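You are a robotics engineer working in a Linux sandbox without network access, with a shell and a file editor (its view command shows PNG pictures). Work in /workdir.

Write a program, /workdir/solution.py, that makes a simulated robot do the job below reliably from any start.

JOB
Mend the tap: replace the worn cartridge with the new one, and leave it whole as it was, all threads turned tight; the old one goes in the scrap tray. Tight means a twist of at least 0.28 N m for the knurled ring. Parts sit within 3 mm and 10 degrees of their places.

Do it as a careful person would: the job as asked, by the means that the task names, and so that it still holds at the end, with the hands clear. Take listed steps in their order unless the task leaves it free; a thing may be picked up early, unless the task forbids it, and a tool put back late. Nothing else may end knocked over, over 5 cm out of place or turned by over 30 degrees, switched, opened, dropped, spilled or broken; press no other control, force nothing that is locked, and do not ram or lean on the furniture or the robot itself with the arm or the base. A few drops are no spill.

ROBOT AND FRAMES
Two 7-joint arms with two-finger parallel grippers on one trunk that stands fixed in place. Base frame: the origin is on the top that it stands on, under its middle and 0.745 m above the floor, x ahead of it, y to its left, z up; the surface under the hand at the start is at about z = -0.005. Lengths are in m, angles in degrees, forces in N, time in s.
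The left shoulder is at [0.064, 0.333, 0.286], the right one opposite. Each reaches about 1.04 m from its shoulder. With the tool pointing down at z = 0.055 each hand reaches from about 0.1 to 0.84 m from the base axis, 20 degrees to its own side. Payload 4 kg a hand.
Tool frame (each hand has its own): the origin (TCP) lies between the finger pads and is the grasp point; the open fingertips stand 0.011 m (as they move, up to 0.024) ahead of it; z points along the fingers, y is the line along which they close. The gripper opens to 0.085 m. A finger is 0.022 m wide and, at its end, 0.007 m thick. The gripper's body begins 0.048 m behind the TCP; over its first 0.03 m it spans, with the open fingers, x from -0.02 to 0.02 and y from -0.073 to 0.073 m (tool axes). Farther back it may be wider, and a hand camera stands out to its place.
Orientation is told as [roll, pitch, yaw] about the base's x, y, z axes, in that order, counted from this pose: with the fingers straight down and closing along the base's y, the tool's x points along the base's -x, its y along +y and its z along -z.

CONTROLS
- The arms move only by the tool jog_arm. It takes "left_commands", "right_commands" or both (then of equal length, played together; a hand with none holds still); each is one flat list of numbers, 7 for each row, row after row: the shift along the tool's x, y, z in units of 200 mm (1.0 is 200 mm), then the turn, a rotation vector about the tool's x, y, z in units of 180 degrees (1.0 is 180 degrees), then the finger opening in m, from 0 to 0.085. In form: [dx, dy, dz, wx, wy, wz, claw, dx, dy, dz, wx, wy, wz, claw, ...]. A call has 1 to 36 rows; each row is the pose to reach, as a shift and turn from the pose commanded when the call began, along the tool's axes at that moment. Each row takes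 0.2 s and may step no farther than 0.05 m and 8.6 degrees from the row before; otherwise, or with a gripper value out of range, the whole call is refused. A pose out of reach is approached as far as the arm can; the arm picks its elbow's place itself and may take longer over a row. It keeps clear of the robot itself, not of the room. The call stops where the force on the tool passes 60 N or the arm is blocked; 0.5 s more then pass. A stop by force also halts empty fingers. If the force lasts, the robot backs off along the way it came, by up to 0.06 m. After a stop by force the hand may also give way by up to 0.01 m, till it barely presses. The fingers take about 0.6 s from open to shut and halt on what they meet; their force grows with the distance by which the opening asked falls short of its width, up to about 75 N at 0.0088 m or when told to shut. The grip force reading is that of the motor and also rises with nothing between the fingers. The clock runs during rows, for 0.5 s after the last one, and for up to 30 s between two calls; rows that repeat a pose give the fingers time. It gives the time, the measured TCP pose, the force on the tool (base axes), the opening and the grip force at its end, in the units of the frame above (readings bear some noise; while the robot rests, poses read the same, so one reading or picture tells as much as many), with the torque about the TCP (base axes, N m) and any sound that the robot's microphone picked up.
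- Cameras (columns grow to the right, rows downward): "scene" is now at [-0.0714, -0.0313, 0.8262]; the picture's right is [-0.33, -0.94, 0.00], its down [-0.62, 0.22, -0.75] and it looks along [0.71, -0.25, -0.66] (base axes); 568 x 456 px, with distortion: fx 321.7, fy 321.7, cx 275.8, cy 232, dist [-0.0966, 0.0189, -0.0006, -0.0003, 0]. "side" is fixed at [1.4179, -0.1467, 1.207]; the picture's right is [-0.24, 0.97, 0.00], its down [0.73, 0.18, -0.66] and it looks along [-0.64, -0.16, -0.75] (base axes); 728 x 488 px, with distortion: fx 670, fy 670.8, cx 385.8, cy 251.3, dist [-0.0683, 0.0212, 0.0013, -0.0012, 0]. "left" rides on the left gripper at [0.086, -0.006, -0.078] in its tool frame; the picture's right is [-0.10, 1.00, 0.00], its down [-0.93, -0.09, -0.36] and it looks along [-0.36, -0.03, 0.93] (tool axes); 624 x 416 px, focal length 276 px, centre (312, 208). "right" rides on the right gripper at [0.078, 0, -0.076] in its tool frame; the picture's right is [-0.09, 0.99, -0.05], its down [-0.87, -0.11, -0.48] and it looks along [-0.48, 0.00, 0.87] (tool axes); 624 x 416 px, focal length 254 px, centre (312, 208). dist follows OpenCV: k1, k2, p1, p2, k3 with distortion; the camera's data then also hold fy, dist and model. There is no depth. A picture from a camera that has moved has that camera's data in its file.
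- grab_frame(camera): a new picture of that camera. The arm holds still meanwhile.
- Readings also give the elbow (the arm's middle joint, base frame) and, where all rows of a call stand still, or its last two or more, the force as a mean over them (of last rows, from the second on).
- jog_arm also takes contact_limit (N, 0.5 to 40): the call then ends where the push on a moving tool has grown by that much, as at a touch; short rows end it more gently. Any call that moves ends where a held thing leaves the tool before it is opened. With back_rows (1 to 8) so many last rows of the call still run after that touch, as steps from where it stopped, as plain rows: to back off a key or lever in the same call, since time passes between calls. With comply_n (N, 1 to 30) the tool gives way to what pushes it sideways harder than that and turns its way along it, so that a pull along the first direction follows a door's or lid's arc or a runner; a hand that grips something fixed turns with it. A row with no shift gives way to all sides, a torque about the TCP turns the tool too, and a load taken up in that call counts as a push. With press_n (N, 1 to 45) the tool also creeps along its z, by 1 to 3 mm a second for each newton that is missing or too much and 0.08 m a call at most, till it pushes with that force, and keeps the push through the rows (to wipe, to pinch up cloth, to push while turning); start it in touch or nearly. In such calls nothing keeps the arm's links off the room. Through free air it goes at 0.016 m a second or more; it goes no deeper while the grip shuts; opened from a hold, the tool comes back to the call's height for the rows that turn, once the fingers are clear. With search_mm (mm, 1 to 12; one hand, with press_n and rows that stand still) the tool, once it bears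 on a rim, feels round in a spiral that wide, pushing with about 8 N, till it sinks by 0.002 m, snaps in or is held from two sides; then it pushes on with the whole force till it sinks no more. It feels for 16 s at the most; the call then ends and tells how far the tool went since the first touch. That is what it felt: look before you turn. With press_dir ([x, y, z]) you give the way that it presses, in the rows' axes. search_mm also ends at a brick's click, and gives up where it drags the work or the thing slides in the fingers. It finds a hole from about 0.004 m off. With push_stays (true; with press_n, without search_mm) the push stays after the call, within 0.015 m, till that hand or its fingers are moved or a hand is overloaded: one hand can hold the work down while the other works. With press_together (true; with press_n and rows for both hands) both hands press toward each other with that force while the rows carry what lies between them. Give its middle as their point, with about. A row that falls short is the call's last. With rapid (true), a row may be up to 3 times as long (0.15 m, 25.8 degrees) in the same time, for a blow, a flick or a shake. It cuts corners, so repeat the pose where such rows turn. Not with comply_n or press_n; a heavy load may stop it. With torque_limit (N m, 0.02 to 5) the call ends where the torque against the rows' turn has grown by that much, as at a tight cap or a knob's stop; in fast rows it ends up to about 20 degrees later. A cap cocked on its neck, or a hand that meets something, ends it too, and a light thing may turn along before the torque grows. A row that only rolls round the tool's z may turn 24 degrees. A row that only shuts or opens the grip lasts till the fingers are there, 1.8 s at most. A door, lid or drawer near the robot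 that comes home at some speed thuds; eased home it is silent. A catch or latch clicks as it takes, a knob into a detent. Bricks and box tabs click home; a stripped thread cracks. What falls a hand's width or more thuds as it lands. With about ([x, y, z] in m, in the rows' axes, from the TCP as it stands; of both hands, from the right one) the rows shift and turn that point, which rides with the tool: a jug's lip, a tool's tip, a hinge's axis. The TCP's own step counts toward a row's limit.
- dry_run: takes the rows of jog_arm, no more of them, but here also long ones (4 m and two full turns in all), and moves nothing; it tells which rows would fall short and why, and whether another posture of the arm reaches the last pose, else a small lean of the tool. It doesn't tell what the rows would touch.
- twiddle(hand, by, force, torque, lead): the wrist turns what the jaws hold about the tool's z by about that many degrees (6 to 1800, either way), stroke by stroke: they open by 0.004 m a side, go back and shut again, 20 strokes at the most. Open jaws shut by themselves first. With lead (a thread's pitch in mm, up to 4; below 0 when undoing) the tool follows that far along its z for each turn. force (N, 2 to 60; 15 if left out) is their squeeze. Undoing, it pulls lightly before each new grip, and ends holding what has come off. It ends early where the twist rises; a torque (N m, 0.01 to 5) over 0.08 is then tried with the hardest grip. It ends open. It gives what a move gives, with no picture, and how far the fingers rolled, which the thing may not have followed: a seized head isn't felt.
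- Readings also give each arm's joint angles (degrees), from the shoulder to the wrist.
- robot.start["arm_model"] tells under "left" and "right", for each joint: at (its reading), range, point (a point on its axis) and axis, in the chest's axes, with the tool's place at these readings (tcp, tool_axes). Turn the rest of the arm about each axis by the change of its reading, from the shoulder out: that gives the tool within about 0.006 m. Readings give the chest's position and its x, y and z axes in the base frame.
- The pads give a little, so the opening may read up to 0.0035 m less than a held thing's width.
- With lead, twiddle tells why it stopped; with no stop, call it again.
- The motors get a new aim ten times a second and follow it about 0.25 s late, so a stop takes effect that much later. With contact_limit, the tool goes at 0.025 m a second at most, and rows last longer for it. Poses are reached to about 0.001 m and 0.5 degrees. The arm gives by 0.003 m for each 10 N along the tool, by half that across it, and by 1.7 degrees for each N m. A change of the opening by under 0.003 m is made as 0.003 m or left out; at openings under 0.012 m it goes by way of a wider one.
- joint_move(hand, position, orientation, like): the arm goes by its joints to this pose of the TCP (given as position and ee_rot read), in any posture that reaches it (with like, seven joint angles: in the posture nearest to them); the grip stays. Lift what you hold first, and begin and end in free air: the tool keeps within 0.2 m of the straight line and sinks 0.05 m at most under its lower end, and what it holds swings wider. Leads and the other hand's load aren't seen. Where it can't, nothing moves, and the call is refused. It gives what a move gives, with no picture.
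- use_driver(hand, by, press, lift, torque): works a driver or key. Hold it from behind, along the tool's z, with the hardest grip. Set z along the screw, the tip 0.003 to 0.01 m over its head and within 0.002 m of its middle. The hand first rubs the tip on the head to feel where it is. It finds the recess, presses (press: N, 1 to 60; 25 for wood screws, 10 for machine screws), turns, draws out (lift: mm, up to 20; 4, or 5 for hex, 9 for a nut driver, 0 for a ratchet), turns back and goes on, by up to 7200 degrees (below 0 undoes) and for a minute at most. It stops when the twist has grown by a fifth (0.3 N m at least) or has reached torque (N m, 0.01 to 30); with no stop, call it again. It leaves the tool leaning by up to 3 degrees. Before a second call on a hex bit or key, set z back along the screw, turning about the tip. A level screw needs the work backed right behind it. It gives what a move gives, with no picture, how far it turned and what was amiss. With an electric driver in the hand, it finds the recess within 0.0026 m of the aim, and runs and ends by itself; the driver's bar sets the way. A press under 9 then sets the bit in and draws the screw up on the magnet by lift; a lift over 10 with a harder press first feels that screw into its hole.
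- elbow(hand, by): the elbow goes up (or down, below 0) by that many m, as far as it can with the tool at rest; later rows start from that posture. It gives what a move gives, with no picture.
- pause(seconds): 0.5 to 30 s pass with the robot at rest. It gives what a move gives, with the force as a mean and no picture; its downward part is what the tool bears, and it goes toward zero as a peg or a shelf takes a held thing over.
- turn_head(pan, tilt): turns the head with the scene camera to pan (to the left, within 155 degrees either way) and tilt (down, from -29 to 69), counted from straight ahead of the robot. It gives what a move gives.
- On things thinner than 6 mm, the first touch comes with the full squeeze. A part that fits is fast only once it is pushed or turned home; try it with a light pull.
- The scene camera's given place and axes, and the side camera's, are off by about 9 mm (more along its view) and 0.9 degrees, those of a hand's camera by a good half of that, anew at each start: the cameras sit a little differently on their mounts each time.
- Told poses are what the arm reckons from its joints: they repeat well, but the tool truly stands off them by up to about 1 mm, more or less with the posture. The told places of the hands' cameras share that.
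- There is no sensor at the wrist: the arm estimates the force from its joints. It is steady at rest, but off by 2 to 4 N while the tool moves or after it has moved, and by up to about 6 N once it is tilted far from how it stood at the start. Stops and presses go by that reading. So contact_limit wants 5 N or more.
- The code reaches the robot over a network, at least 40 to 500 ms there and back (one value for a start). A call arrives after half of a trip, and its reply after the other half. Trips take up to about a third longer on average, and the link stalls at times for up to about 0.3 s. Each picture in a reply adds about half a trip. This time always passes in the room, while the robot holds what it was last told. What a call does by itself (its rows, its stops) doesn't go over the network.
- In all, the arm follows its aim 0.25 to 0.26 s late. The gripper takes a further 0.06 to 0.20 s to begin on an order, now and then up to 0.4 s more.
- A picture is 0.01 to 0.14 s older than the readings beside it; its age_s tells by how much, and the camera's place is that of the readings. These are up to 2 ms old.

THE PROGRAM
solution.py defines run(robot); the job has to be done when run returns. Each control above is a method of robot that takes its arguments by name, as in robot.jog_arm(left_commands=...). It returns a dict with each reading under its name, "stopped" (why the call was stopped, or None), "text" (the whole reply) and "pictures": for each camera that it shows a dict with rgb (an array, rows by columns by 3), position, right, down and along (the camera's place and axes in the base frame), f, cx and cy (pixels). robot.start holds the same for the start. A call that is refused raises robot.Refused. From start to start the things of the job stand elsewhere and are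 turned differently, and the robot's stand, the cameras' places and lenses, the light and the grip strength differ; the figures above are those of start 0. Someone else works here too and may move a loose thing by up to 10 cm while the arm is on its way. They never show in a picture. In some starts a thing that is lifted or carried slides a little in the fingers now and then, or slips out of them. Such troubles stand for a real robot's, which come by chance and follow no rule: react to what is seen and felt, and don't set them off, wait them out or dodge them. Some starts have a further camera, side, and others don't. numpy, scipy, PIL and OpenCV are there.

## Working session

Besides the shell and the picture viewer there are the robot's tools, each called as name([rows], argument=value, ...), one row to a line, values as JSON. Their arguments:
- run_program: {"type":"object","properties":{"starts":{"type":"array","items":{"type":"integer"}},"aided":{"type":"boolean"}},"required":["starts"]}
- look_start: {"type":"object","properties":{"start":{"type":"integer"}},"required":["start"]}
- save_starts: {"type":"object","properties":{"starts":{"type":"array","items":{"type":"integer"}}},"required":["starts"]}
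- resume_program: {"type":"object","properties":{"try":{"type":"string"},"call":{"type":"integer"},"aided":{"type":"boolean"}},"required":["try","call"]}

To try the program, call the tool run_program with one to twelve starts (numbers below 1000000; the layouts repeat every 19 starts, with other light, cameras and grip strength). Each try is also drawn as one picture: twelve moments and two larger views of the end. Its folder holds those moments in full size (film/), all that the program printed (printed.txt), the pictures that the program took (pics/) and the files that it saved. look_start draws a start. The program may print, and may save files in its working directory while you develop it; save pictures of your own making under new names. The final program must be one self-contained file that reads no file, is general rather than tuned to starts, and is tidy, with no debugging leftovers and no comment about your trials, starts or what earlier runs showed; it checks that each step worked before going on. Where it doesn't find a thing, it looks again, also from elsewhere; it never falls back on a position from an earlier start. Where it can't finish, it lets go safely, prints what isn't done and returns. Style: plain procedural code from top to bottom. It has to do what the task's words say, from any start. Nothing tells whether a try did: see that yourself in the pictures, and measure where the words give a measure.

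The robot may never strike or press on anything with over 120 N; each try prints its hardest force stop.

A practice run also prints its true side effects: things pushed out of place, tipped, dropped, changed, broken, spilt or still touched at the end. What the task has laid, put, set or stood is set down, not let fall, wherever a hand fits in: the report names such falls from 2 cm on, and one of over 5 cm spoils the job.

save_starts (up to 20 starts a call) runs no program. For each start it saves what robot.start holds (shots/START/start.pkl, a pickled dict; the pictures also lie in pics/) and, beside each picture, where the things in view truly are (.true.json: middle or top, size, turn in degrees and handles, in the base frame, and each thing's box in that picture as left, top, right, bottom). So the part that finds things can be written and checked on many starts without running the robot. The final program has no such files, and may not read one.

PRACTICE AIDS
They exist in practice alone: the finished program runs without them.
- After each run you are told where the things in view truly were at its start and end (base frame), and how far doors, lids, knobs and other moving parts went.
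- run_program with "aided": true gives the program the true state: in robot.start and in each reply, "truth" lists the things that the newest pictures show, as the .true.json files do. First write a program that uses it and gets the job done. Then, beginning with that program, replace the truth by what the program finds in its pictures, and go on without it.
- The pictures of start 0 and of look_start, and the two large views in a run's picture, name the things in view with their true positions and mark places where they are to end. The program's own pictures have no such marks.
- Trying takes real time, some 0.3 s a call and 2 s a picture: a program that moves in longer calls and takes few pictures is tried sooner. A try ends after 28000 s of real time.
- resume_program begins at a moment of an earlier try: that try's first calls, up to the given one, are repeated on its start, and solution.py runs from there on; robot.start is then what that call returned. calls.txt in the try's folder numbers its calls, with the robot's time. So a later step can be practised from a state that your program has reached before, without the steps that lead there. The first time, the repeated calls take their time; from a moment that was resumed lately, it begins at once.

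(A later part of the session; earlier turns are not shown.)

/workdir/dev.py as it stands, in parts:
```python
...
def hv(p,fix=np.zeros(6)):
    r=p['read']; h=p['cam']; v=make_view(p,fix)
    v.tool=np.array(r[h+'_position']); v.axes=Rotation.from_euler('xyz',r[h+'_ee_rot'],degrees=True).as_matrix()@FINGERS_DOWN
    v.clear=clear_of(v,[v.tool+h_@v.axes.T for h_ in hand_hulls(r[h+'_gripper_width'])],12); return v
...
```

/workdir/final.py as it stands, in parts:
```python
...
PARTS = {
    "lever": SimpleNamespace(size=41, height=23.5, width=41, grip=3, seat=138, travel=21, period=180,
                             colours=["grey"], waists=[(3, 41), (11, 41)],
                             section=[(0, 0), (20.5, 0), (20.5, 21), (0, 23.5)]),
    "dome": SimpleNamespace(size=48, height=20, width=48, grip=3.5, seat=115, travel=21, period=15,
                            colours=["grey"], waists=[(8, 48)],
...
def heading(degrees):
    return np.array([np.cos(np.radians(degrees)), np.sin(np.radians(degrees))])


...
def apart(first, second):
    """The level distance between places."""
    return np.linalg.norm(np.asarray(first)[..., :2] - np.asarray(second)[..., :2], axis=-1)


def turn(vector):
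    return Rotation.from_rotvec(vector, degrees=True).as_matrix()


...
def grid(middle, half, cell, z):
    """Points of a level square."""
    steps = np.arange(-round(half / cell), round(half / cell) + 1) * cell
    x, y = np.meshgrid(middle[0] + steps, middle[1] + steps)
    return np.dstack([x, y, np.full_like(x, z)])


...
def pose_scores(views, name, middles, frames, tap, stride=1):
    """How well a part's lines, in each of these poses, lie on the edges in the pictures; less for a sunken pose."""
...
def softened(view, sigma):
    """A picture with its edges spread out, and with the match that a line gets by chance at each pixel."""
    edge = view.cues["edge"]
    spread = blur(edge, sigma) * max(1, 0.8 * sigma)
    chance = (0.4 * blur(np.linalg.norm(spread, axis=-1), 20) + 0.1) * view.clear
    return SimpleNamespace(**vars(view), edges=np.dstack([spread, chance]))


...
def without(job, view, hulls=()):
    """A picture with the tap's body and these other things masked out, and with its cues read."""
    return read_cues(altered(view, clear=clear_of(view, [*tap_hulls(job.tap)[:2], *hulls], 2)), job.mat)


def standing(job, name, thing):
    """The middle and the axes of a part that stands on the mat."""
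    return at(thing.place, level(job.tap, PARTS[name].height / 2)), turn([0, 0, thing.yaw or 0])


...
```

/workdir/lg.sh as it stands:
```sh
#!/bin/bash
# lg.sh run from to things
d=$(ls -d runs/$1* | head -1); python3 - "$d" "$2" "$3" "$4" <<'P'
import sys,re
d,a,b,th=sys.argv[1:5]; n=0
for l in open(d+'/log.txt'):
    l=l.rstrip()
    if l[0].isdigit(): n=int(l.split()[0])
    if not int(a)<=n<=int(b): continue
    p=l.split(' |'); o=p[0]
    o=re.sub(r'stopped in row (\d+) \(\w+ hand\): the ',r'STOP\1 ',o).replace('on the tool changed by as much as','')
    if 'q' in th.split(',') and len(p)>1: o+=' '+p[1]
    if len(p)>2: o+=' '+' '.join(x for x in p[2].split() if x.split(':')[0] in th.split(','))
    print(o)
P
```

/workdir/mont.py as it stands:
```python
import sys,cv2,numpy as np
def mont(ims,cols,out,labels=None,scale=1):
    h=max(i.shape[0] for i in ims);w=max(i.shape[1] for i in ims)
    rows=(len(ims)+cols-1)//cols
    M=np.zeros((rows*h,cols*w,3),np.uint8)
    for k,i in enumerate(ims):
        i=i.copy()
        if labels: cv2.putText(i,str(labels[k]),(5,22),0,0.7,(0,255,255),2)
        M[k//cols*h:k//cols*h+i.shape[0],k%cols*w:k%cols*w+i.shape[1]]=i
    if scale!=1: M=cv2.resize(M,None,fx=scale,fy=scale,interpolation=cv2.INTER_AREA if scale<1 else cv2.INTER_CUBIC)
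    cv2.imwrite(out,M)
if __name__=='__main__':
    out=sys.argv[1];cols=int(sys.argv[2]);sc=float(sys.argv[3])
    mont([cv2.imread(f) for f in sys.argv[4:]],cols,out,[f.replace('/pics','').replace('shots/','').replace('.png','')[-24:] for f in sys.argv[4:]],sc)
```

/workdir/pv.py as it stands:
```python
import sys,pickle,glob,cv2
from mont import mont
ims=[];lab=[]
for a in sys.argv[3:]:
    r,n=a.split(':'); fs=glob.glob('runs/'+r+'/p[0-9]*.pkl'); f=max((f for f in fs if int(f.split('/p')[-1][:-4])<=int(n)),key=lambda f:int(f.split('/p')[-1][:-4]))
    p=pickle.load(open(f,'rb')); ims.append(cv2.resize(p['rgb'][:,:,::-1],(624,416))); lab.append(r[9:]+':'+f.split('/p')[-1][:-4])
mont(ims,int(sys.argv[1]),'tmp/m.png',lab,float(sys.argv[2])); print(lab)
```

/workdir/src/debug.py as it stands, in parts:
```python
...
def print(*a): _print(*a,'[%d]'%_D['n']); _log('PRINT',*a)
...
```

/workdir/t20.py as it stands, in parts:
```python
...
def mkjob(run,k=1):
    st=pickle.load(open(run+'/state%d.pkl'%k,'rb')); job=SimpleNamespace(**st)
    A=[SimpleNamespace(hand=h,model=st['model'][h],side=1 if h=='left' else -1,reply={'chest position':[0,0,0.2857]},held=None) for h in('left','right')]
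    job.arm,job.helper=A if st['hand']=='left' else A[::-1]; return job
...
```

```bash
cd /workdir && cat > h.sh <<'E'
#!/bin/bash
./lg.sh $1 $2 $3 $4 | grep -v " pic \|ease<\|raise_elbow\|look_down_on\|find_round\|find_lever" | sed -E 's/ t [0-9.]+//; s/np.float64//g; s/array//g; s/namespace//; s/force on the tool changed?//; s/ T \[[^ ]+ [^ ]+ ([^]]+)\]/ T\1/; s/([0-9]\.[0-9]{4})[0-9]+/\1/g' | cut -c1-${5:-185}
E
chmod +x h.sh; ./h.sh 031_start95 60 112 leve,mixe; for s in 95 96; do ./h.sh 031_start$s 1 600 mixe | grep mixe: | awk '{split($NF,a,"/"); if(a[2]!=p) print; p=a[2]}'; done
```

```text
60 slide<creep<touch_down [639.4 -344.8 56.1] [41.0 -18.0 -146.6] F [0.1 -2.0 2.5] T0.01 w 0.0 STOP5    leve:630,-421,154/46/0 mixe:632,-423,60/46/0
61 slide<creep<touch_down [639.3 -344.7 56.0] [41.2 -18.0 -146.6] F [1.5 -2.2 4.2] T-0.04 w 0.0   leve:630,-421,154/46/0 mixe:632,-423,60/46/0
62 slide<press<hold_tap_down [639.5 -344.8 56.0] [41.3 -18.3 -146.6] F [-3.4 3.7 12.4] T-0.06 w 0.0   leve:630,-421,154/46/0 mixe:632,-423,60/46/0
63 slide<press<hold_tap_down [640.1 -345.6 55.8] [41.8 -18.3 -146.8] F [-7.0 7.0 19.9] T-0.06 w 0.0   leve:630,-421,154/46/0 mixe:632,-423,60/46/0
64 slide<press<hold_tap_down [641.3 -346.9 55.5] [42.3 -18.2 -146.9] F [-9.4 9.7 26.2] T-0.01 w 0.0   leve:630,-421,154/46/0 mixe:632,-423,60/46/0
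65 slide<press<hold_tap_down [641.7 -347.2 55.4] [42.6 -18.2 -147.0] F [-9.9 10.1 29.1] T-0.06 w 0.0   leve:630,-421,154/46/0 mixe:632,-423,60/46/0
66 slide<press<hold_tap_down [641.7 -347.2 55.4] [42.7 -18.2 -147.1] F [-12.5 12.6 33.1] T-0.04 w 0.0   leve:630,-421,154/46/0 mixe:632,-423,60/46/0
67 slide<press<hold_tap_down [641.7 -346.8 55.5] [42.8 -18.3 -147.0] F [-0.6 1.0 4.0] T-0.15 w 0.0 STOP2 arm was blocked (hand on s(M) {'stops so far': 1} leve:630,-421,154/46/0 mixe:63
68 slide<pull<draw_out [606.9 -399.1 185.5] [0.1 -0.1 136.6] F [-0.4 0.7 -1.3] T-0.32 w 41.1  {'heard': 'pop' 'stops so far': 1} leve:630,-421,174/46/0 mixe:632,-423,60/46/0
70 move<release_tap<draw_out [638.5 -344.9 58.1] [42.8 -18.2 -147.0] F [-0.5 -0.2 0.3] T-0.09 w 0.0  {'stops so far': 1} leve:630,-421,174/46/0 mixe:632,-423,60/46/0
71 move<release_tap<draw_out [700.4 -279.4 127.8] [43.6 -18.2 -147.2] F [-0.8 -1.5 1.7] T0.06 w 0.0  {'stops so far': 1} leve:630,-421,174/46/0 mixe:632,-423,60/46/0
72 move<release_tap<draw_out [700.3 -279.4 380.0] [56.6 -15.5 -148.5] F [0.8 -0.2 0.5] T-0.13 w 0.0  {'stops so far': 1} leve:630,-421,174/46/0 mixe:632,-423,60/46/0
73 move<release_tap<draw_out [536.2 209.3 440.8] [7.8 -2.7 -140.1] F [-0.2 -1.5 -0.5] T-0.11 w 0.0  {'stops so far': 1} leve:630,-421,174/46/0 mixe:632,-423,60/46/0
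74 move<release_tap<draw_out [508.5 291.7 450.3] [0.2 0.0 -139.9] F [-0.2 0.2 -0.7] T0.04 w 0.0  {'stops so far': 1} leve:630,-421,174/46/0 mixe:632,-423,60/46/0
75 slide<swing<release_tap [508.8 290.6 451.0] [0.1 0.0 -139.9] F [-0.9 0.8 -0.8] T0.01 w 0.0  {'stops so far': 1} leve:630,-421,174/47/0 mixe:632,-423,60/46/0
76 swing<release_tap<draw_out [462.3 532.6 450.1] [0.2 0.0 -153.2] F [0.6 -1.5 -0.1] T-0.16 w 0.0  {'stops so far': 1} leve:630,-421,174/46/0 mixe:632,-423,60/46/0
77 swing<release_tap<draw_out [296.5 713.2 449.8] [0.0 0.2 -121.8] F [0.5 0.1 0.6] T-0.07 w 0.0  {'stops so far': 1} leve:630,-421,174/47/0 mixe:632,-423,60/46/0
78 swing<release_tap<draw_out [60.0 780.0 449.7] [0.1 0.0 -90.1] F [0.1 0.7 -0.3] T-0.17 w 0.0  {'stops so far': 1} leve:630,-421,174/47/0 mixe:632,-423,60/46/0
## free_place ('lever', ([ 0.4809, -0.5197]))
79 move<rise<travel [606.9 -399.2 226.3] [0.2 -0.2 136.6] F [-0.2 0.8 0.0] T0.08 w 41.1  {'stops so far': 1} leve:630,-421,215/46/0 mixe:632,-423,60/46/0
80 move<travel<hover [481.4 -520.0 227.0] [0.2 -0.1 136.6] F [0.0 -0.1 1.0] T-0.18 w 41.1  {'stops so far': 1} leve:505,-542,216/47/0 mixe:632,-423,60/46/0
81 move<set_down<park [480.7 -520.2 49.0] [0.1 -0.1 136.6] F [-1.0 0.2 0.2] T0.15 w 41.1  {'stops so far': 1} leve:504,-543,38/46/0 mixe:632,-423,60/46/0
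82 slide<creep<touch_down [481.0 -519.9 27.8] [0.1 -0.1 136.6] F [0.0 -0.5 2.6] T0.14 w 41.1 STOP11  {'stops so far': 1} leve:504,-542,17/47/0 mixe:632,-423,60/46/0
83 slide<creep<touch_down [481.1 -519.9 27.8] [0.1 -0.2 136.6] F [-1.1 -0.3 6.0] T0.16 w 41.1  {'stops so far': 1} leve:505,-542,17/47/0 mixe:632,-423,60/46/0
85 grip<let_go<park [481.2 -520.0 27.7] [0.1 -0.1 136.6] F [-0.1 -0.4 2.3] T0.14 w 55.1  {'stops so far': 1} leve:505,-542,17/47/0 mixe:632,-423,60/46/0
86 slide<let_go<park [480.7 -519.3 67.4] [0.1 -0.1 136.6] F [-0.1 0.3 0.0] T0.05 w 55.1  {'stops so far': 1} leve:505,-542,17/47/0 mixe:632,-423,60/46/0
## still_there ('lever', np.False_)
## PRINT Trying to take the lever off: the lever does not stand where it was put.
89 grip<get_clear [481.2 -520.3 67.3] [0.1 -0.1 136.6] F [0.9 0.2 0.5] T0.01 w 67.3  {'stops so far': 1} leve:505,-542,17/47/0 mixe:632,-423,60/46/0
90 move<rise<get_clear [481.2 -519.8 226.6] [0.1 -0.1 136.6] F [-0.8 0.5 0.5] T-0.21 w 67.3  {'stops so far': 1} leve:505,-542,17/47/0 mixe:632,-423,60/46/0
91 move<travel<hover [607.1 -398.8 226.4] [0.1 -0.1 136.6] F [-0.2 -0.8 0.7] T-0.05 w 67.3  {'stops so far': 1} leve:505,-542,17/47/0 mixe:632,-423,60/46/0
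## track_slab (place=([ 0.6068, -0.3989]), yaw=(-43.4738), floor=(0.0018), scale=(0.9985))
93 move<take_off<put_aside [606.9 -399.0 226.4] [0.1 -0.1 136.6] F [-0.2 -0.8 0.7] T-0.06 w 55.1  {'stops so far': 1} leve:505,-542,17/47/0 mixe:632,-423,60/46/0
94 move<come_over<take_off [607.0 -399.0 199.1] [0.1 -0.2 136.6] F [0.9 0.1 2.9] T0.13 w 55.1  {'stops so far': 1} leve:505,-542,17/47/0 mixe:632,-423,60/46/0
95 slide<creep<touch_down [607.3 -399.0 164.9] [0.1 -0.2 136.6] F [0.4 0.1 1.9] T0.05 w 55.1  {'stops so far': 1} leve:505,-542,17/47/0 mixe:632,-423,60/46/0
96 move<move_exactly<squeeze [607.3 -399.1 165.2] [0.1 -0.1 136.6] F [0.4 0.1 1.9] T0.04 w 55.1  {'stops so far': 1} leve:505,-542,17/47/0 mixe:632,-423,60/46/0
97 move<move_exactly<squeeze [607.3 -399.1 165.2] [0.1 -0.1 136.6] F [0.4 0.0 1.9] T0.04 w 55.1  {'stops so far': 1} leve:505,-542,17/47/0 mixe:632,-423,60/46/0
98 move<move_exactly<squeeze [606.3 -398.6 164.8] [0.1 -0.1 136.6] F [1.2 -0.3 0.9] T0.02 w 55.1  {'stops so far': 1} leve:505,-542,17/47/0 mixe:632,-423,60/46/0
99 grip<squeeze<take_off [606.2 -398.4 164.8] [0.0 0.3 136.6] F [1.1 0.1 0.9] T-0.03 w 8.8  {'stops so far': 1} leve:505,-542,17/47/0 mixe:632,-423,60/46/0
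100 grip<let_go<take_off [606.1 -398.5 164.6] [0.0 0.3 136.6] F [0.8 0.0 0.3] T-0.02 w 22.8  {'stops so far': 1} leve:505,-542,17/47/0 mixe:632,-423,60/46/0
101 slide<let_go<take_off [606.2 -398.5 204.7] [0.0 0.3 136.6] F [-0.4 -0.1 0.1] T-0.11 w 22.8  {'stops so far': 1} leve:505,-542,17/47/0 mixe:632,-423,60/46/0
102 move<rise<find_fallen [606.0 -398.7 226.6] [0.0 0.3 136.6] F [0.6 1.0 -0.2] T-0.24 w 22.8  {'stops so far': 1} leve:505,-542,17/47/0 mixe:632,-423,60/46/0
## spot ('new cartridge', (place=([ 0.8301, -0.3916]), yaw=(171.1587)))
## spot ('tray', (place=([ 0.7679, -0.2668]), yaw=37.6942, sides=([0.1198, 0.0933])))
107 move<travel<hover [606.5 -398.7 227.2] [0.0 0.3 136.4] F [0.0 0.7 0.8] T0.02 w 85.3  {'stops so far': 1} leve:505,-542,17/47/0 mixe:632,-423,60/46/0
## track_slab (place=([ 0.607 , -0.3989]), yaw=(-43.4337), floor=(0.0018), scale=(0.9985))
7 swing<choose_hand [507.3 -380.1 449.9] [-0.2 0.0 173.6] F [0.0 0.5 1.0] T-0.04 w 85.3   mixe:632,-423,60/46/0
56 hold_tap_down<draw_out<take_off [700.8 -278.1 381.0] [56.5 -15.8 -148.2] F [1.1 -0.4 0.2] T-0.03 w 0.0  {'left hand out of reach approached as far as the arm can': 'row 1'} mixe:632,
57 move<hold_tap_down<draw_out [701.3 -278.9 129.3] [43.8 -17.7 -147.0] F [0.3 0.5 1.5] T-0.05 w 0.0   mixe:632,-423,60/46/0
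58 hold_tap_down<draw_out<take_off [700.3 -278.1 127.9] [43.6 -17.7 -147.0] F [-0.5 0.0 0.1] T-0.02 w 0.0  {'left hand out of reach approached as far as the arm can': 'row 1'} mixe:632,
59 move<hold_tap_down<draw_out [638.7 -344.8 59.9] [40.6 -18.2 -146.4] F [-0.8 -0.7 0.9] T-0.13 w 0.0   mixe:632,-423,60/46/0
243 roll<unscrew<take_off [607.6 -398.8 139.6] [0.1 -0.1 -98.9] F [-0.5 -0.7 1.1] T-0.03 w 40.1  {'stops so far': 1} mixe:639,-415,60/64/0
436 grip<let_go<put_on [607.8 -399.3 140.2] [0.1 0.2 -118.6] F [0.0 0.9 1.4] T0.0 w 54.4  {'stops so far': 1} mixe:639,-415,60/63/0
7 swing<choose_hand [509.4 -319.7 449.7] [0.1 0.2 -178.6] F [-1.2 0.3 -0.3] T0.03 w 85.3   mixe:625,-354,54/44/0
208 fit_on<put_on [601.9 -331.4 154.7] [0.0 0.7 134.1] F [0.1 -2.8 7.3] T-0.01 w 8.7  {'the right tool went since the first touch': [0.0004 -0.0011 -0.0274]} mixe:625,-358,54/41/0
293 roll<screw_down<put_on [604.5 -332.0 135.2] [0.3 0.1 -134.3] F [-4.2 0.1 0.1] T-0.13 w 39.1 STOP5 torque grew by the amount(M)  mixe:627,-358,54/43/0
308 roll<tighten<screw_down [605.8 -331.9 133.1] [0.0 0.2 -106.1] F [-3.2 -1.3 16.8] T0.46 w 39.1   mixe:628,-358,54/42/0
311 roll<tighten<screw_down [606.4 -331.3 132.4] [0.2 0.1 -110.5] F [0.1 -0.5 14.2] T0.66 w 39.1   mixe:627,-359,54/40/0
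315 grip<let_go<put_on [603.3 -332.3 132.3] [0.0 0.1 -112.0] F [0.3 -0.5 -0.4] T-0.05 w 53.3   mixe:625,-359,54/39/0
```

```bash
cd /workdir && sed -i "s/ | cut -c1-/ | sed \"s\/ *{'stops so far': [0-9]*}\/\/\" | cut -c1-/" h.sh; ./h.sh 031_start95 211 256 knur,mixe | grep -v "feel_column\|travel<hover"; ./h.sh 031_start96 198 212 new,mixe; python3 pv.py 1 1.3 031_start95:87
```

```text
211 grip<unscrew<take_off [607.3 -399.3 145.8] [-0.2 0.1 84.8] F [-0.3 -0.8 2.4] T-0.06 w 41.1 knur:607,-399,124/-176/0 mixe:632,-423,60/46/0
212 roll<unscrew<take_off [607.0 -399.1 146.2] [0.0 0.0 -99.0] F [-0.7 0.2 1.8] T-0.13 w 41.1 knur:607,-399,125/1/0 mixe:632,-423,60/46/0
213 slide<unscrew<take_off [606.6 -399.1 150.5] [0.0 -0.1 -99.2] F [0.1 0.1 0.2] T-0.19 w 41.1 knur:607,-399,129/0/0 mixe:632,-423,60/46/0
214 slide<pull<unscrew [606.7 -399.3 163.9] [0.0 -0.1 -99.2] F [-0.6 -0.5 -1.2] T-0.18 w 11.9 STOP12 held thing left the tool(M) knur:607,-399,125/0/0 mixe:632,-423,60/46/0
## PRINT Trying to unscrew the ring: the ring slipped out of the fingers.
216 grip<get_clear [606.7 -399.3 163.9] [0.0 -0.1 -99.2] F [-0.6 -0.5 -1.2] T-0.16 w 23.5 knur:607,-399,125/0/0 mixe:632,-423,60/46/0
217 move<rise<get_clear [606.4 -399.2 227.9] [0.1 -0.1 -99.2] F [0.8 -1.1 -0.3] T-0.17 w 23.5 knur:607,-399,125/0/0 mixe:632,-423,60/46/0
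## track_slab (place=([ 0.607 , -0.3988]), yaw=(-43.4602), floor=(0.0018), scale=(0.9985))
221 slide<creep<touch_down [607.1 -398.7 142.6] [-0.1 -0.1 -142.2] F [0.0 0.4 3.6] T0.1 w 54.4 knur:607,-399,125/0/0 mixe:632,-423,60/46/0
222 move<move_exactly<squeeze [607.2 -398.6 142.9] [-0.1 0.0 -142.2] F [0.0 0.3 3.7] T0.11 w 54.4 knur:607,-399,125/0/0 mixe:632,-423,60/46/0
226 move<move_exactly<squeeze [607.7 -399.1 142.6] [0.0 -0.1 127.7] F [-0.7 -0.4 0.2] T-0.04 w 54.1 knur:607,-399,125/0/0 mixe:632,-423,60/46/0
230 move<rise<travel [607.1 -398.5 227.2] [0.1 -0.1 127.7] F [0.1 0.0 -0.1] T-0.09 w 54.1 knur:607,-399,125/0/0 mixe:632,-423,60/46/0
## track_slab (place=([ 0.6069, -0.3991]), yaw=(-43.4708), floor=(0.0018), scale=(0.9985))
233 move<take_off<put_aside [607.5 -398.7 227.2] [-0.2 -0.2 84.8] F [0.3 -0.1 0.8] T-0.01 w 54.1 knur:607,-399,125/0/0 mixe:632,-423,60/46/0
234 move<come_over<take_off [607.4 -399.1 165.0] [-0.1 -0.2 85.0] F [-0.9 0.1 1.7] T-0.01 w 54.1 knur:607,-399,125/0/0 mixe:632,-423,60/46/0
235 slide<creep<touch_down [607.1 -398.9 142.2] [-0.1 -0.2 85.0] F [0.4 -0.1 2.5] T0.1 w 54.1 knur:607,-399,125/0/0 mixe:632,-423,60/46/0
236 move<move_exactly<squeeze [607.2 -398.9 142.6] [-0.1 -0.1 85.0] F [0.4 -0.2 2.5] T0.09 w 54.1 knur:607,-399,125/0/0 mixe:632,-423,60/46/0
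237 grip<squeeze<take_off [607.3 -399.0 142.6] [-0.1 -0.2 85.0] F [0.4 -0.2 2.8] T0.1 w 40.8 knur:607,-399,125/0/0 mixe:632,-423,60/46/0
238 slide<press<unscrew [607.3 -399.0 142.6] [-0.1 -0.2 85.0] F [-3.3 0.3 13.8] T0.11 w 40.8 knur:607,-399,125/0/0 mixe:632,-423,60/46/0
239 slide<press<unscrew [607.3 -399.0 142.6] [0.0 -0.2 85.0] F [-5.0 0.6 18.9] T0.12 w 40.8 knur:607,-399,125/0/0 mixe:632,-423,60/46/0
240 slide<press<unscrew [607.4 -399.0 142.6] [0.0 -0.2 85.0] F [-5.9 0.8 22.0] T0.13 w 40.8 knur:607,-399,125/0/0 mixe:632,-423,60/46/0
241 roll<unscrew<take_off [607.4 -399.2 139.5] [0.0 0.2 122.4] F [-4.9 1.6 16.7] T-1.0 w 40.1 knur:607,-399,125/2/0 mixe:632,-423,60/46/0
243 roll<unscrew<take_off [607.6 -398.8 139.6] [0.1 -0.1 -98.9] F [-0.5 -0.7 1.1] T-0.03 w 40.1 knur:607,-399,125/141/0 mixe:639,-415,60/64/0
245 grip<turn_back<unscrew [607.6 -398.7 139.6] [0.1 -0.1 -99.1] F [-0.2 -0.2 1.1] T-0.04 w 54.1 knur:607,-399,125/140/0 mixe:639,-415,60/64/0
246 roll<turn_back<unscrew [607.4 -399.1 139.5] [-0.1 0.1 84.4] F [-0.3 0.2 1.7] T-0.13 w 54.1 knur:607,-399,125/140/0 mixe:639,-415,60/64/0
247 move<turn_back<unscrew [607.6 -399.1 143.8] [-0.1 0.1 84.7] F [-0.6 0.0 0.4] T-0.21 w 54.1 knur:607,-399,125/140/0 mixe:639,-415,60/64/0
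248 grip<unscrew<take_off [607.5 -399.2 143.7] [-0.1 0.1 84.7] F [-1.0 0.3 0.7] T-0.26 w 40.8 knur:607,-399,125/141/0 mixe:639,-415,60/64/0
249 roll<unscrew<take_off [607.5 -399.5 143.8] [-0.1 -0.1 -99.1] F [0.4 0.2 1.8] T-0.12 w 40.8 knur:607,-399,125/-43/0 mixe:639,-415,60/64/0
251 grip<turn_back<unscrew [607.6 -399.4 143.7] [-0.1 -0.1 -99.3] F [0.3 0.7 1.7] T-0.12 w 53.7 knur:607,-399,125/-43/0 mixe:639,-415,60/64/0
252 roll<turn_back<unscrew [607.7 -399.2 143.6] [-0.1 0.0 84.3] F [0.5 -0.5 1.1] T-0.02 w 53.7 knur:607,-399,125/-43/0 mixe:639,-415,60/64/0
253 move<turn_back<unscrew [607.7 -399.3 143.6] [-0.1 0.0 84.6] F [0.6 -0.5 1.0] T-0.01 w 53.7 knur:607,-399,125/-43/0 mixe:639,-415,60/64/0
254 grip<unscrew<take_off [607.8 -399.4 143.7] [-0.1 0.1 84.6] F [0.5 -0.4 1.3] T-0.01 w 41.1 knur:607,-399,125/-43/0 mixe:639,-415,60/64/0
255 roll<unscrew<take_off [607.5 -399.3 143.8] [-0.1 0.0 -99.1] F [-0.2 0.5 1.7] T-0.07 w 41.1 knur:607,-399,125/133/0 mixe:639,-415,60/64/0
256 slide<unscrew<take_off [607.1 -399.2 149.6] [0.0 0.0 -99.4] F [-0.5 -0.4 -0.5] T-0.14 w 41.1 knur:607,-399,131/133/0 mixe:639,-415,60/64/0
198 slide<fetch<put_on [536.1 -612.9 97.7] [0.0 -0.3 -119.5] F [-0.8 0.1 -2.4] T-0.07 w 8.7   new:536,-611,53/150/0 mixe:625,-355,54/44/0
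199 move<rise<travel [536.0 -612.3 223.4] [0.0 -0.3 -119.5] F [0.3 0.6 -1.2] T-0.02 w 8.7   new:536,-611,179/150/0 mixe:625,-355,54/44/0
200 move<travel<hover [601.1 -329.7 222.4] [0.1 -0.1 134.2] F [-1.7 0.2 -0.6] T-0.01 w 8.7   new:602,-331,178/44/0 mixe:625,-355,54/44/0
## track_slab (place=([ 0.6012, -0.3312]), yaw=(-46.0721), floor=(-0.0020), scale=(0.9705))
202 move<fit_on<put_on [601.2 -329.9 222.1] [0.1 0.0 133.8] F [-1.4 -0.2 -1.0] T0.0 w 8.7   new:602,-331,178/44/0 mixe:625,-355,54/44/0
203 move<move_exactly<fit_on [601.1 -329.9 202.9] [0.1 -0.1 133.8] F [-0.9 -1.1 -0.8] T0.04 w 8.7   new:602,-331,158/44/0 mixe:625,-355,54/44/0
204 move<move_exactly<fit_on [601.5 -330.2 202.8] [0.1 -0.1 133.8] F [-1.3 -1.3 -0.2] T0.08 w 8.7   new:603,-331,158/44/0 mixe:625,-355,54/44/0
205 slide<creep<touch_down [601.4 -330.4 181.8] [0.2 -0.1 133.8] F [-1.9 1.5 -2.9] T0.04 w 8.7 STOP11   new:602,-331,137/44/0 mixe:625,-355,54/44/0
206 slide<creep<touch_down [601.5 -330.4 182.7] [0.2 -0.1 133.8] F [-3.1 1.7 1.6] T0.04 w 8.7   new:602,-331,138/44/0 mixe:625,-355,54/44/0
208 fit_on<put_on [601.9 -331.4 154.7] [0.0 0.7 134.1] F [0.1 -2.8 7.3] T-0.01 w 8.7  {'the right tool went since the first touch': [0.0004 -0.0011 -0.0274]} new:603,-333,110/44/1 mixe:
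209 slide<creep<touch_down [602.0 -331.4 154.7] [0.0 0.7 134.1] F [-1.0 -0.6 -0.1] T0.02 w 8.7 STOP3   new:603,-333,110/44/1 mixe:625,-358,54/41/0
210 slide<creep<touch_down [602.0 -331.4 154.7] [0.0 0.7 134.1] F [-1.7 -0.5 3.5] T0.04 w 8.7   new:603,-333,110/44/1 mixe:625,-358,54/41/0
211 slide<press<fit_on [602.8 -331.9 154.4] [-0.1 0.6 134.1] F [-5.8 -1.0 17.5] T0.05 w 8.7   new:604,-333,110/44/0 mixe:625,-358,54/41/0
212 slide<press<fit_on [602.8 -332.0 154.3] [-0.3 0.9 134.1] F [-9.9 -0.9 31.7] T0.05 w 8.7   new:604,-333,110/44/0 mixe:625,-358,54/41/0
['95:087']
```

View /workdir/tmp/m.png

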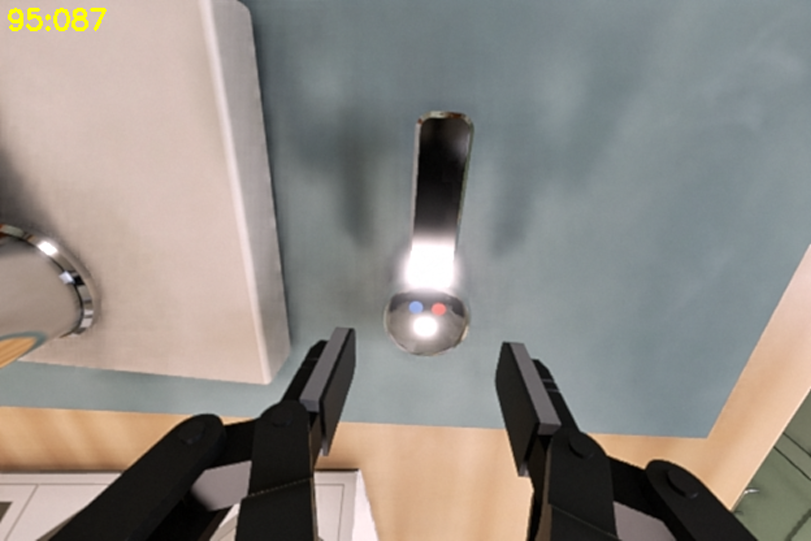

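```bash
cd /workdir && ./h.sh 031_start92 203 218 worn,q 200; ./lg.sh 031_start92 208 216 worn | grep look_down | sed -E 's/ F .* w / w /' | cut -c1-200; echo; ./h.sh 031_start23 328 332 chro;  ./h.sh 031_start23 373 377 chro; ./h.sh 031_start94 251 255 knur; grep -h "^## \(examine\|pick_up\)" runs/031_start{23,94,95}/log.txt | sed -E 's/np.float64//g; s/array//g' | cut -c1-150
```

```text
203 slide<press<hold_tap_down [467.0 193.9 57.8] [1.8 -32.5 112.9] F [-8.7 -15.5 36.0] T0.08 w 0.0   q 37 58 -2 68 -39 53 -80 worn:438,254,119/117/0
204 slide<pull<draw_out [436.5 252.5 197.4] [0.1 -0.2 -63.3] F [-0.4 0.2 -1.4] T-0.15 w 24.1   q 27 18 21 108 -8 55 -120 worn:437,254,161/117/0
206 move<release_tap<draw_out [466.2 194.4 62.4] [2.3 -31.9 112.4] F [-0.8 -2.2 -2.6] T-0.16 w 0.0   q 38 58 -1 68 -39 54 -82 worn:437,255,160/117/0
207 move<release_tap<draw_out [506.4 112.7 130.8] [2.3 -32.0 112.4] F [1.9 -1.1 -1.9] T0.26 w 0.0   q 30 51 0 69 -36 63 -79 worn:437,255,160/117/0
208 move<release_tap<draw_out [506.8 112.8 379.8] [2.3 -31.9 112.4] F [2.5 -2.7 -1.3] T0.07 w 0.0   q 30 43 2 38 -34 97 -100 worn:437,255,160/117/0
209 move<release_tap<draw_out [504.8 -266.4 448.8] [0.0 -0.2 113.0] F [1.1 -0.7 -3.1] T-0.07 w 0.0   q 15 20 13 56 -5 104 -71 worn:437,254,160/117/0
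210 slide<swing<release_tap [504.6 -265.9 450.2] [0.1 -0.2 113.0] F [2.1 -0.1 -4.3] T-0.07 w 0.0   q 15 20 13 56 -5 105 -71 worn:437,255,160/117/0
211 swing<release_tap<draw_out [469.1 -517.1 449.9] [-0.2 -0.1 155.3] F [0.5 0.7 -2.4] T0.06 w 0.0   q -24 20 2 55 -1 105 1 worn:437,255,160/117/0
212 swing<release_tap<draw_out [303.2 -708.7 449.7] [0.2 0.0 122.5] F [1.5 1.0 -1.1] T0.08 w 0.0   q -58 20 -1 55 1 104 -0 worn:437,254,160/117/0
213 swing<release_tap<draw_out [59.9 -779.9 450.1] [-0.2 0.0 90.2] F [2.8 -1.6 -0.4] T0.03 w 0.0   q -89 20 3 55 -1 104 1 worn:437,255,160/117/0
214 move<rise<travel [436.7 252.7 226.3] [0.0 -0.2 -63.3] F [-2.0 1.3 -1.1] T-0.01 w 24.1   q 28 16 21 105 -6 60 -121 worn:437,255,190/117/0
## PRINT Trying to put the worn cartridge in the tray: the worn cartridge slipped out of the fingers.
218 grip<get_clear [273.3 507.1 225.4] [9.0 -2.1 133.5] F [-0.1 0.6 -0.6] T0.06 w 20.6  {'heard': 'thud'} q -22 8 19 115 -1 66 88 worn:125,537,-16/42/95
215 move<travel<look_down_on t 502.4 [308.5 451.0 226.4] [4.6 -5.3 169.0] w 24.1   worn:306,447,190/-11/7
216 move<travel<look_down_on t 504.5 [272.9 507.1 226.2] [9.0 -2.1 133.5] w 9.1   worn:267,502,182/-47/8

328 move<move_exactly<squeeze [546.0 -522.9 27.9] [0.2 0.2 120.1] F [-0.3 0.7 0.2] T-0.04 w 60.4   chro:546,-523,12/153/0
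329 grip<squeeze<fetch [546.1 -522.9 27.9] [0.2 0.2 120.1] F [-0.2 0.8 0.3] T-0.04 w 46.4   chro:546,-523,12/153/0
330 slide<fetch<put_on [546.7 -523.1 48.0] [0.2 0.2 120.1] F [0.2 1.8 -0.7] T-0.22 w 46.4   chro:547,-523,33/153/0
331 move<rise<travel [546.4 -523.3 178.4] [-0.3 0.1 120.1] F [-1.7 1.9 -0.5] T-0.14 w 8.0 STOP7 held thing left the tool;(M)  chro:586,-499,12/149/0
## PRINT Trying to put the dome on: the dome slipped out of the fingers.
373 slide<pick_up<stand_up [586.4 -500.0 85.8] [0.0 0.2 167.1] F [-0.5 0.2 0.0] T-0.22 w 47.1   chro:586,-500,72/149/0
## pick_up w0.046 d5 phi0
## free_place ('dome', ([ 0.546 , -0.5231]))
374 move<rise<travel [585.5 -499.2 227.8] [0.0 0.2 167.1] F [-0.3 1.8 0.4] T-0.26 w 47.1   chro:585,-499,214/149/0
375 move<travel<hover [545.2 -522.9 226.6] [0.0 0.1 155.7] F [-1.4 1.8 -1.0] T-0.01 w 47.1   chro:545,-523,213/138/0
376 move<set_down<park [545.3 -523.0 48.4] [0.0 0.1 155.2] F [-0.7 1.0 -0.4] T-0.01 w 26.8 STOP9 held thing left the tool;(M)  chro:537,-532,12/107/0
## PRINT Trying to put the dome on: the dome slipped out of the fingers.
251 move<move_exactly<squeeze [621.7 336.9 34.1] [0.1 -0.1 134.9] F [-0.4 0.8 -0.9] T-0.02 w 52.1   knur:622,337,12/40/0
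252 grip<squeeze<fetch [621.6 337.0 34.0] [0.2 -0.1 134.9] F [-0.3 0.9 -0.7] T-0.03 w 38.3   knur:622,337,12/40/0
253 slide<fetch<put_on [621.4 336.5 54.0] [0.1 -0.1 134.9] F [0.2 -0.3 -1.4] T-0.02 w 38.3   knur:622,336,32/40/0
254 move<rise<travel [621.2 336.7 135.7] [0.0 0.1 135.0] F [0.5 0.9 -0.3] T0.08 w 0.0 STOP5 held thing left the tool; (M)  knur:627,338,12/44/0
## PRINT Trying to screw the ring tight: the ring slipped out of the fingers.
## examine ('dome', (0.3), ([ 0.586 , -0.4997,  0.0113]), ([0., 0., 1.]), ([ 0.5286, -0.8489,  0.    ]))
## pick_up w0.046 d5 phi0
## examine ('dome', (0.28), ([ 0.5369, -0.5322,  0.011 ]), ([0., 0., 1.]), ([ 0.5176, -0.8556,  0.    ]))
## pick_up w0.046 d5 phi0
## examine ('ring', (0.43), ([0.6272, 0.3375, 0.0116]), ([0., 0., 1.]), ([-0.5907,  0.8069,  0.    ]))
## pick_up w0.038 d9 phi0
## examine ('lever', (0.22), ([ 0.4813, -0.5186,  0.0141]), ([0., 0., 1.]), ([ 0.7171, -0.697 ,  0.    ]))
## pick_up w0.041 d9 phi0
## pick_up w0.035 d9 phi15
```

```bash
cd /workdir && for d in runs/02[3-9]* runs/03*; do [ -f $d/log.txt ] && grep -B1 "held thing left\|PRINT.*slipped" $d/log.txt | grep -B1 -A1 "^[0-9]" | grep "held thing left" | sed -E "s/ F .* w / w /; s/ \|q[^|]*//; s/stopped in row//; s/\((left|right) hand\): the held thing left the tool//" | cut -c1-130 | sed "s|^|${d:5} |"; done | grep -v "^029\|^028\|^027\|^026" | head -40
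```

```text
024_start10 71 move<rise<travel t 148.1 [495.2 -94.5 224.9] [0.0 0.4 160.3] w 6.0  3 ;(M) |new:714,48,35/-65/0 chro:497,-96,121/70/0 leve:554,
025_start23 92 move<travel<hover t 188.9 [621.4 -120.8 227.0] [0.0 0.0 149.6] w 35.5  15 (M) {'heard': 'thud'}|new:748,-273,37/46/0 knur:561,-
025_start38 44 move<rise<travel t 91.0 [606.7 -399.2 227.6] [-0.3 -0.3 136.7] w 3.1  3 ;(M) |new:829,-392,38/-100/0 chro:607,-399,127/46/0 lev
030_start21 553 move<set_down<park t 1053.6 [503.9 156.7 67.7] [0.0 0.3 10.8] w 0.0  8 ; (M) |new:590,238,39/107/0 knur:412,-185,13/-92/0 chro
030_start87 76 move<rise<travel t 161.5 [351.9 -411.4 224.3] [2.0 -3.5 136.1] w 22.6  2 ;(M) |new:626,-351,37/28/0 chro:353,-412,129/46/0 leve
030_start87 272 slide<swing<turn_over t 612.4 [244.2 -652.4 387.8] [0.1 0.2 93.3] w 0.0  6 ;(M) {'heard': 'thud'}|new:626,-351,37/28/0 chro:35
031_start23 331 move<rise<travel t 614.8 [546.4 -523.3 178.4] [-0.3 0.1 120.1] w 8.0  7 ;(M) |new:563,-306,112/45/0 chro:586,-499,12/149/0 lev
031_start23 376 move<set_down<park t 700.0 [545.3 -523.0 48.4] [0.0 0.1 155.2] w 26.8  9 ;(M) |new:563,-306,112/45/0 knur:562,-305,116/121/0 c
031_start90 130 move<rise<travel t 285.5 [495.9 -105.9 226.4] [-0.1 0.0 -64.9] w 0.0  3 ;(M) |new:609,98,35/101/0 knur:494,-108,126/34/22 chro
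031_start94 254 move<rise<travel t 520.5 [621.2 336.7 135.7] [0.0 0.1 135.0] w 0.0  5 ; (M) |new:414,295,112/149/0 knur:627,338,12/44/0 chro:6
031_start94 436 slide<ease<check_seat t 850.9 [414.0 293.6 154.3] [-0.1 0.0 -121.6] w 28.4  5 ; (M) |new:414,295,112/148/0 knur:414,294,115/-1
031_start95 214 slide<pull<unscrew t 429.2 [606.7 -399.3 163.9] [0.0 -0.1 -99.2] w 11.9  12 (M) {'stops so far': 1}|new:829,-392,38/-100/0 knu
```

```bash
cd /workdir && cat > t27.py <<'E'
import glob,re,sys
import numpy as np
K={'lever':'leve','dome':'chro','ring':'knur','worn cartridge':'worn','new cartridge':'new'}
out=[]
for d in sorted(sum([glob.glob('runs/'+a+'*') for a in sys.argv[1:]],[])):
    try: L=open(d+'/log.txt').read().split('\n')
    except: continue
    for i,l in enumerate(L):
        m=re.match(r'## PRINT .*: the (.*) slipped',l)
        if not m: continue
        k=K[m.group(1)]; j=i-1
        while not L[j][0].isdigit(): j-=1
        tcp=np.array(re.search(r'\[([^]]*)\]',L[j]).group(1).split(),float)
        ps=[re.search(k+r':(\S+)',x).group(1) for x in L[j:i+14] if re.search(k+r':(\S+)',x)]
        if not ps: out.append('%s %s none'%(k,d[5:])); continue
        p=np.array(ps[-1].split('/')[0].split(','),float)
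        out.append('%-4s %-9s %-16s h%3.0f d%4.0f z%4.0f t%3s'%(k,d[5:].replace('start',''),L[j].split()[1][:16],tcp[2],np.hypot(*(p-tcp)[:2]),p[2],ps[-1].split('/')[2]))
print('\n'.join(sorted(out)))
E
python3 t27.py 024 025 029 031 | paste - -
```

```text
chro 029_10    move<travel<hove h225 d 106 z  10 t  0	chro 029_10    move<travel<hove h225 d 151 z  10 t180
chro 029_31    move<set_down<pa h 85 d  28 z  17 t  0	chro 029_31    move<travel<hove h231 d 111 z  48 t  0
chro 029_73    move<travel<hove h224 d 114 z  12 t  0	chro 029_74    move<travel<hove h227 d 122 z  13 t180
chro 031_23    move<rise<travel h178 d  46 z  12 t  0	chro 031_23    move<set_down<pa h 48 d  12 z  12 t  0
knur 029_10    move<rise<travel h191 d  15 z   9 t  0	knur 029_31    move<travel<hove h231 d 300 z 132 t  0
knur 029_72    move<travel<hove h229 d 140 z  13 t  0	knur 031_90    move<rise<travel h226 d   3 z 126 t 22
knur 031_94    move<rise<travel h136 d   6 z  12 t  0	knur 031_95    slide<pull<unscr h164 d   0 z 125 t  0
leve 029_10    move<travel<hove h224 d  57 z  33 t 91	leve 029_21    move<travel<hove h229 d  14 z  16 t177
leve 029_21    slide<pick_up<st h 54 d 371 z   9 t 21	leve 029_31    move<travel<hove h232 d 231 z  52 t  0
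leve 029_38    move<travel<hove h226 d 115 z  12 t180	leve 029_38    slide<pick_up<st h 67 d  38 z  12 t180
leve 029_59    move<travel<hove h230 d 106 z  47 t  0	leve 029_69    move<travel<hove h231 d 271 z-728 t177
leve 029_71    move<travel<hove h226 d 120 z  43 t  0	leve 029_72    move<travel<hove h230 d 111 z  46 t  0
leve 029_74    move<travel<hove h227 d 196 z  17 t  0	leve 029_75    move<travel<hove h228 d  94 z  45 t  0
new  029_31    move<travel<hove h231 d  75 z  54 t 90	new  029_31    slide<pick_up<st h 79 d   5 z  24 t 90
new  029_73    move<travel<hove h224 d 138 z  18 t 90	worn 029_71    move<travel<look h226 d  70 z  18 t 90
worn 029_72    move<travel<look h229 d  44 z  20 t 90	worn 031_92    move<travel<look h226 d 783 z-726 t 90
```

View /workdir/runs/031_start92/film.png

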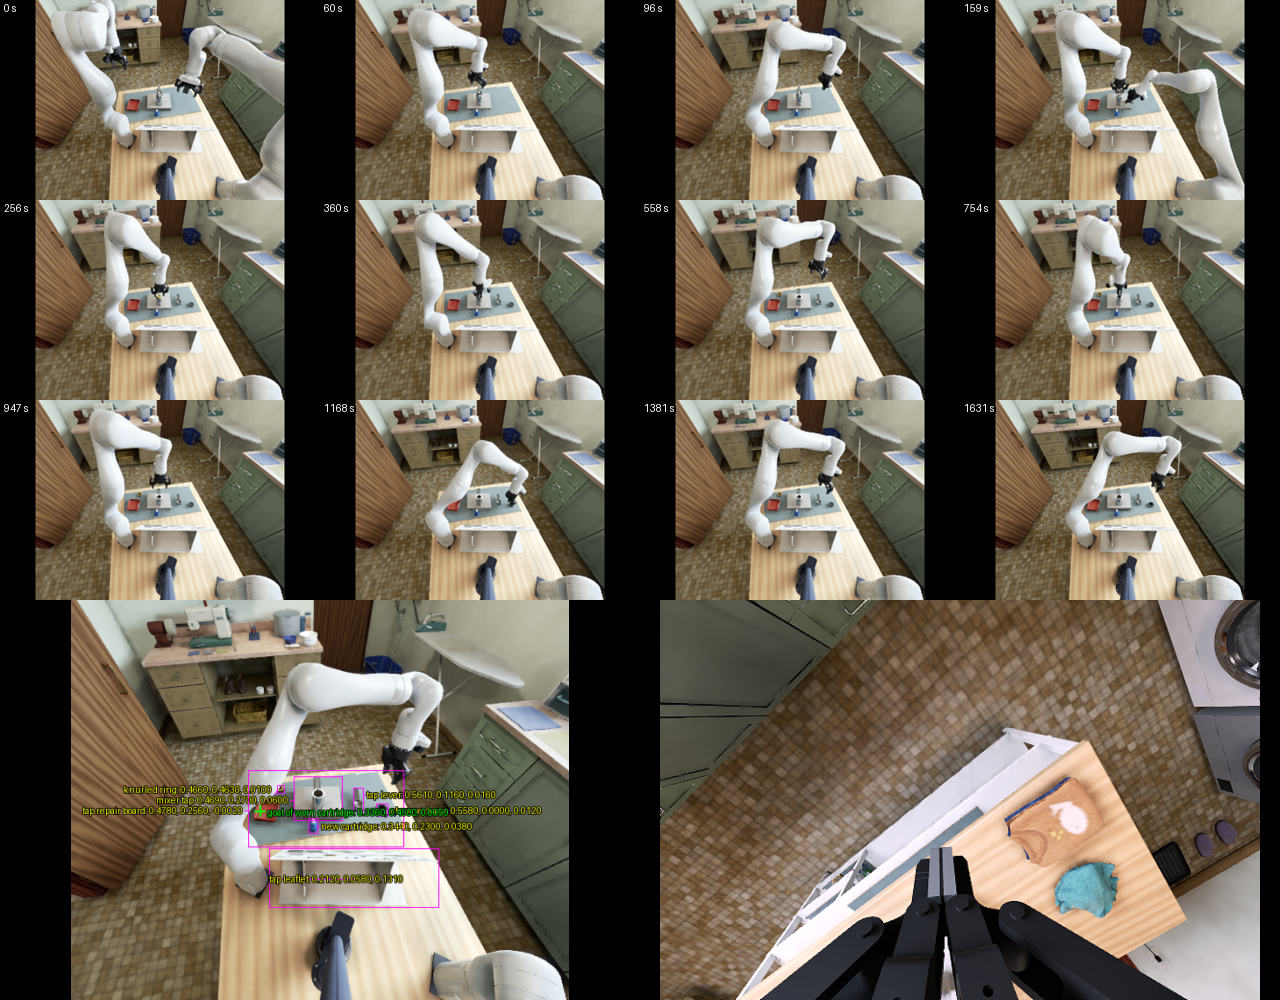

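```bash
cd /workdir && cat > t25.py <<'E'
from t20 import *
import re
def one(d):
    o=[]; L=open(d+'/log.txt').read().split('\n'); job=os.path.exists(d+"/state1.pkl") and mkjob(d)
    for i,l in enumerate(L):
        if l.startswith('## still_there'):
            n=re.search(r"'(.*)'",l).group(1); k=int(L[i-1].split()[0]); p=pickle.load(open(d+'/p%03d.pkl'%k,'rb')); s=p['state']; job.tap=tap=s['tap']
            T=[t for t in p['truth'] if 'centre' in t and {'lever':'tap lever','dome':'chrome dome','ring':'knurled','new cartridge':'new c'}.get(n,'zzz') in t['name']]
            if not T: continue
            t=T[0]; xy=np.array(t['centre'][:2])
            if n=='lever': xy=xy-0.0325*tap.scale*heading(t['yaw']-90)
            v=softened(without(job,hv(p,s['fix'])),1.3); m,ax=standing(job,n,SimpleNamespace(place=xy,yaw=t['yaw']-90))
            M=grid(m,0.02,0.001,m[2]).reshape(-1,3); sc=pose_scores([v],n,M,np.tile(ax,(len(M),1,1)),tap)
            fl=pose_scores([v],n,M,np.tile(ax@turn([180,0,0]),(len(M),1,1)),tap)
            o.append((n,d[5:],k,'True' in l,t['tilt'],sc.max(),1000*apart(M[sc.argmax()],m),sc[apart(M,m)<0.003].max(),fl.max()))
    return o
R=sum(Pool(2).map(one,sum([glob.glob('runs/'+a+'*') for a in sys.argv[1:]],[])),[])
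for n in PARTS:
    r=sorted([x for x in R if x[0]==n],key=lambda x:x[5])
    if r: print(n,len(r),'median %.2f'%r[len(r)//2][5])
    for x in r[:4]+[x for x in r[4:] if not x[3] or x[6]>3 or x[4]>5]: print('   %s %d %s t%s sc %.3f off %.1f near %.3f flip %.3f'%x[1:])
E
python3 t25.py 029 030 031
```

```text
lever 71 median 0.17
   030_start21 241 False t90 sc -0.113 off 10.2 near -0.151 flip -0.134
   029_start10 169 False t90 sc -0.019 off 5.8 near -0.046 flip -0.010
   030_start87 193 False t90 sc -0.002 off 25.6 near -0.030 flip 0.027
   030_start83 261 True t177 sc 0.004 off 9.1 near -0.012 flip -0.004
   031_start95 87 False t0 sc 0.044 off 0.0 near 0.044 flip 0.040
   031_start95 497 False t0 sc 0.087 off 0.0 near 0.087 flip 0.045
   030_start38 147 False t0 sc 0.099 off 1.0 near 0.099 flip 0.070
   030_start21 155 True t0 sc 0.158 off 3.0 near 0.154 flip 0.125
   030_start74 313 True t0 sc 0.162 off 4.1 near 0.154 flip 0.157
   030_start21 448 True t0 sc 0.167 off 3.0 near 0.135 flip 0.121
   030_start73 53 True t0 sc 0.169 off 3.0 near 0.150 flip 0.163
   030_start21 52 True t0 sc 0.170 off 3.0 near 0.164 flip 0.139
dome 62 median 0.18
   030_start75 272 True t0 sc 0.000 off 28.3 near 0.000 flip 0.000
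   030_start83 372 True t0 sc 0.078 off 1.0 near 0.078 flip 0.078
   030_start83 134 True t0 sc 0.079 off 0.0 near 0.079 flip 0.084
   030_start73 240 True t0 sc 0.111 off 2.0 near 0.111 flip 0.046
ring 53 median 0.46
   031_start38 260 True t0 sc 0.382 off 1.0 near 0.382 flip 0.208
   031_start87 306 True t0 sc 0.398 off 0.0 near 0.398 flip 0.230
   029_start71 557 True t0 sc 0.399 off 1.0 near 0.399 flip 0.182
   031_start96 232 True t0 sc 0.411 off 1.4 near 0.411 flip 0.204
   031_start87 298 False t0 sc 0.476 off 1.0 near 0.476 flip 0.220
new cartridge 40 median 0.22
   029_start73 577 False t180 sc -0.021 off 20.9 near -0.075 flip 0.344
   029_start73 509 False t180 sc -0.018 off 20.2 near -0.064 flip 0.333
   029_start73 446 False t180 sc -0.011 off 20.4 near -0.048 flip 0.323
   030_start38 626 True t90 sc -0.010 off 20.0 near -0.183 flip -0.007
   029_start31 790 False t90 sc -0.009 off 21.2 near -0.087 flip -0.009
   029_start31 529 False t90 sc -0.002 off 20.4 near -0.083 flip -0.014
   029_start31 587 False t90 sc 0.006 off 18.4 near -0.090 flip -0.009
   029_start31 687 False t90 sc 0.007 off 20.6 near -0.073 flip -0.011
   029_start73 390 False t180 sc 0.031 off 10.0 near -0.026 flip 0.192
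   030_start74 725 True t90 sc 0.032 off 19.7 near -0.142 flip 0.028
   029_start73 315 False t90 sc 0.072 off 20.1 near -0.021 flip 0.011
   029_start73 242 True t0 sc 0.266 off 3.2 near 0.199 flip 0.065
   031_start91 220 True t0 sc 0.291 off 3.0 near 0.233 flip 0.036
```

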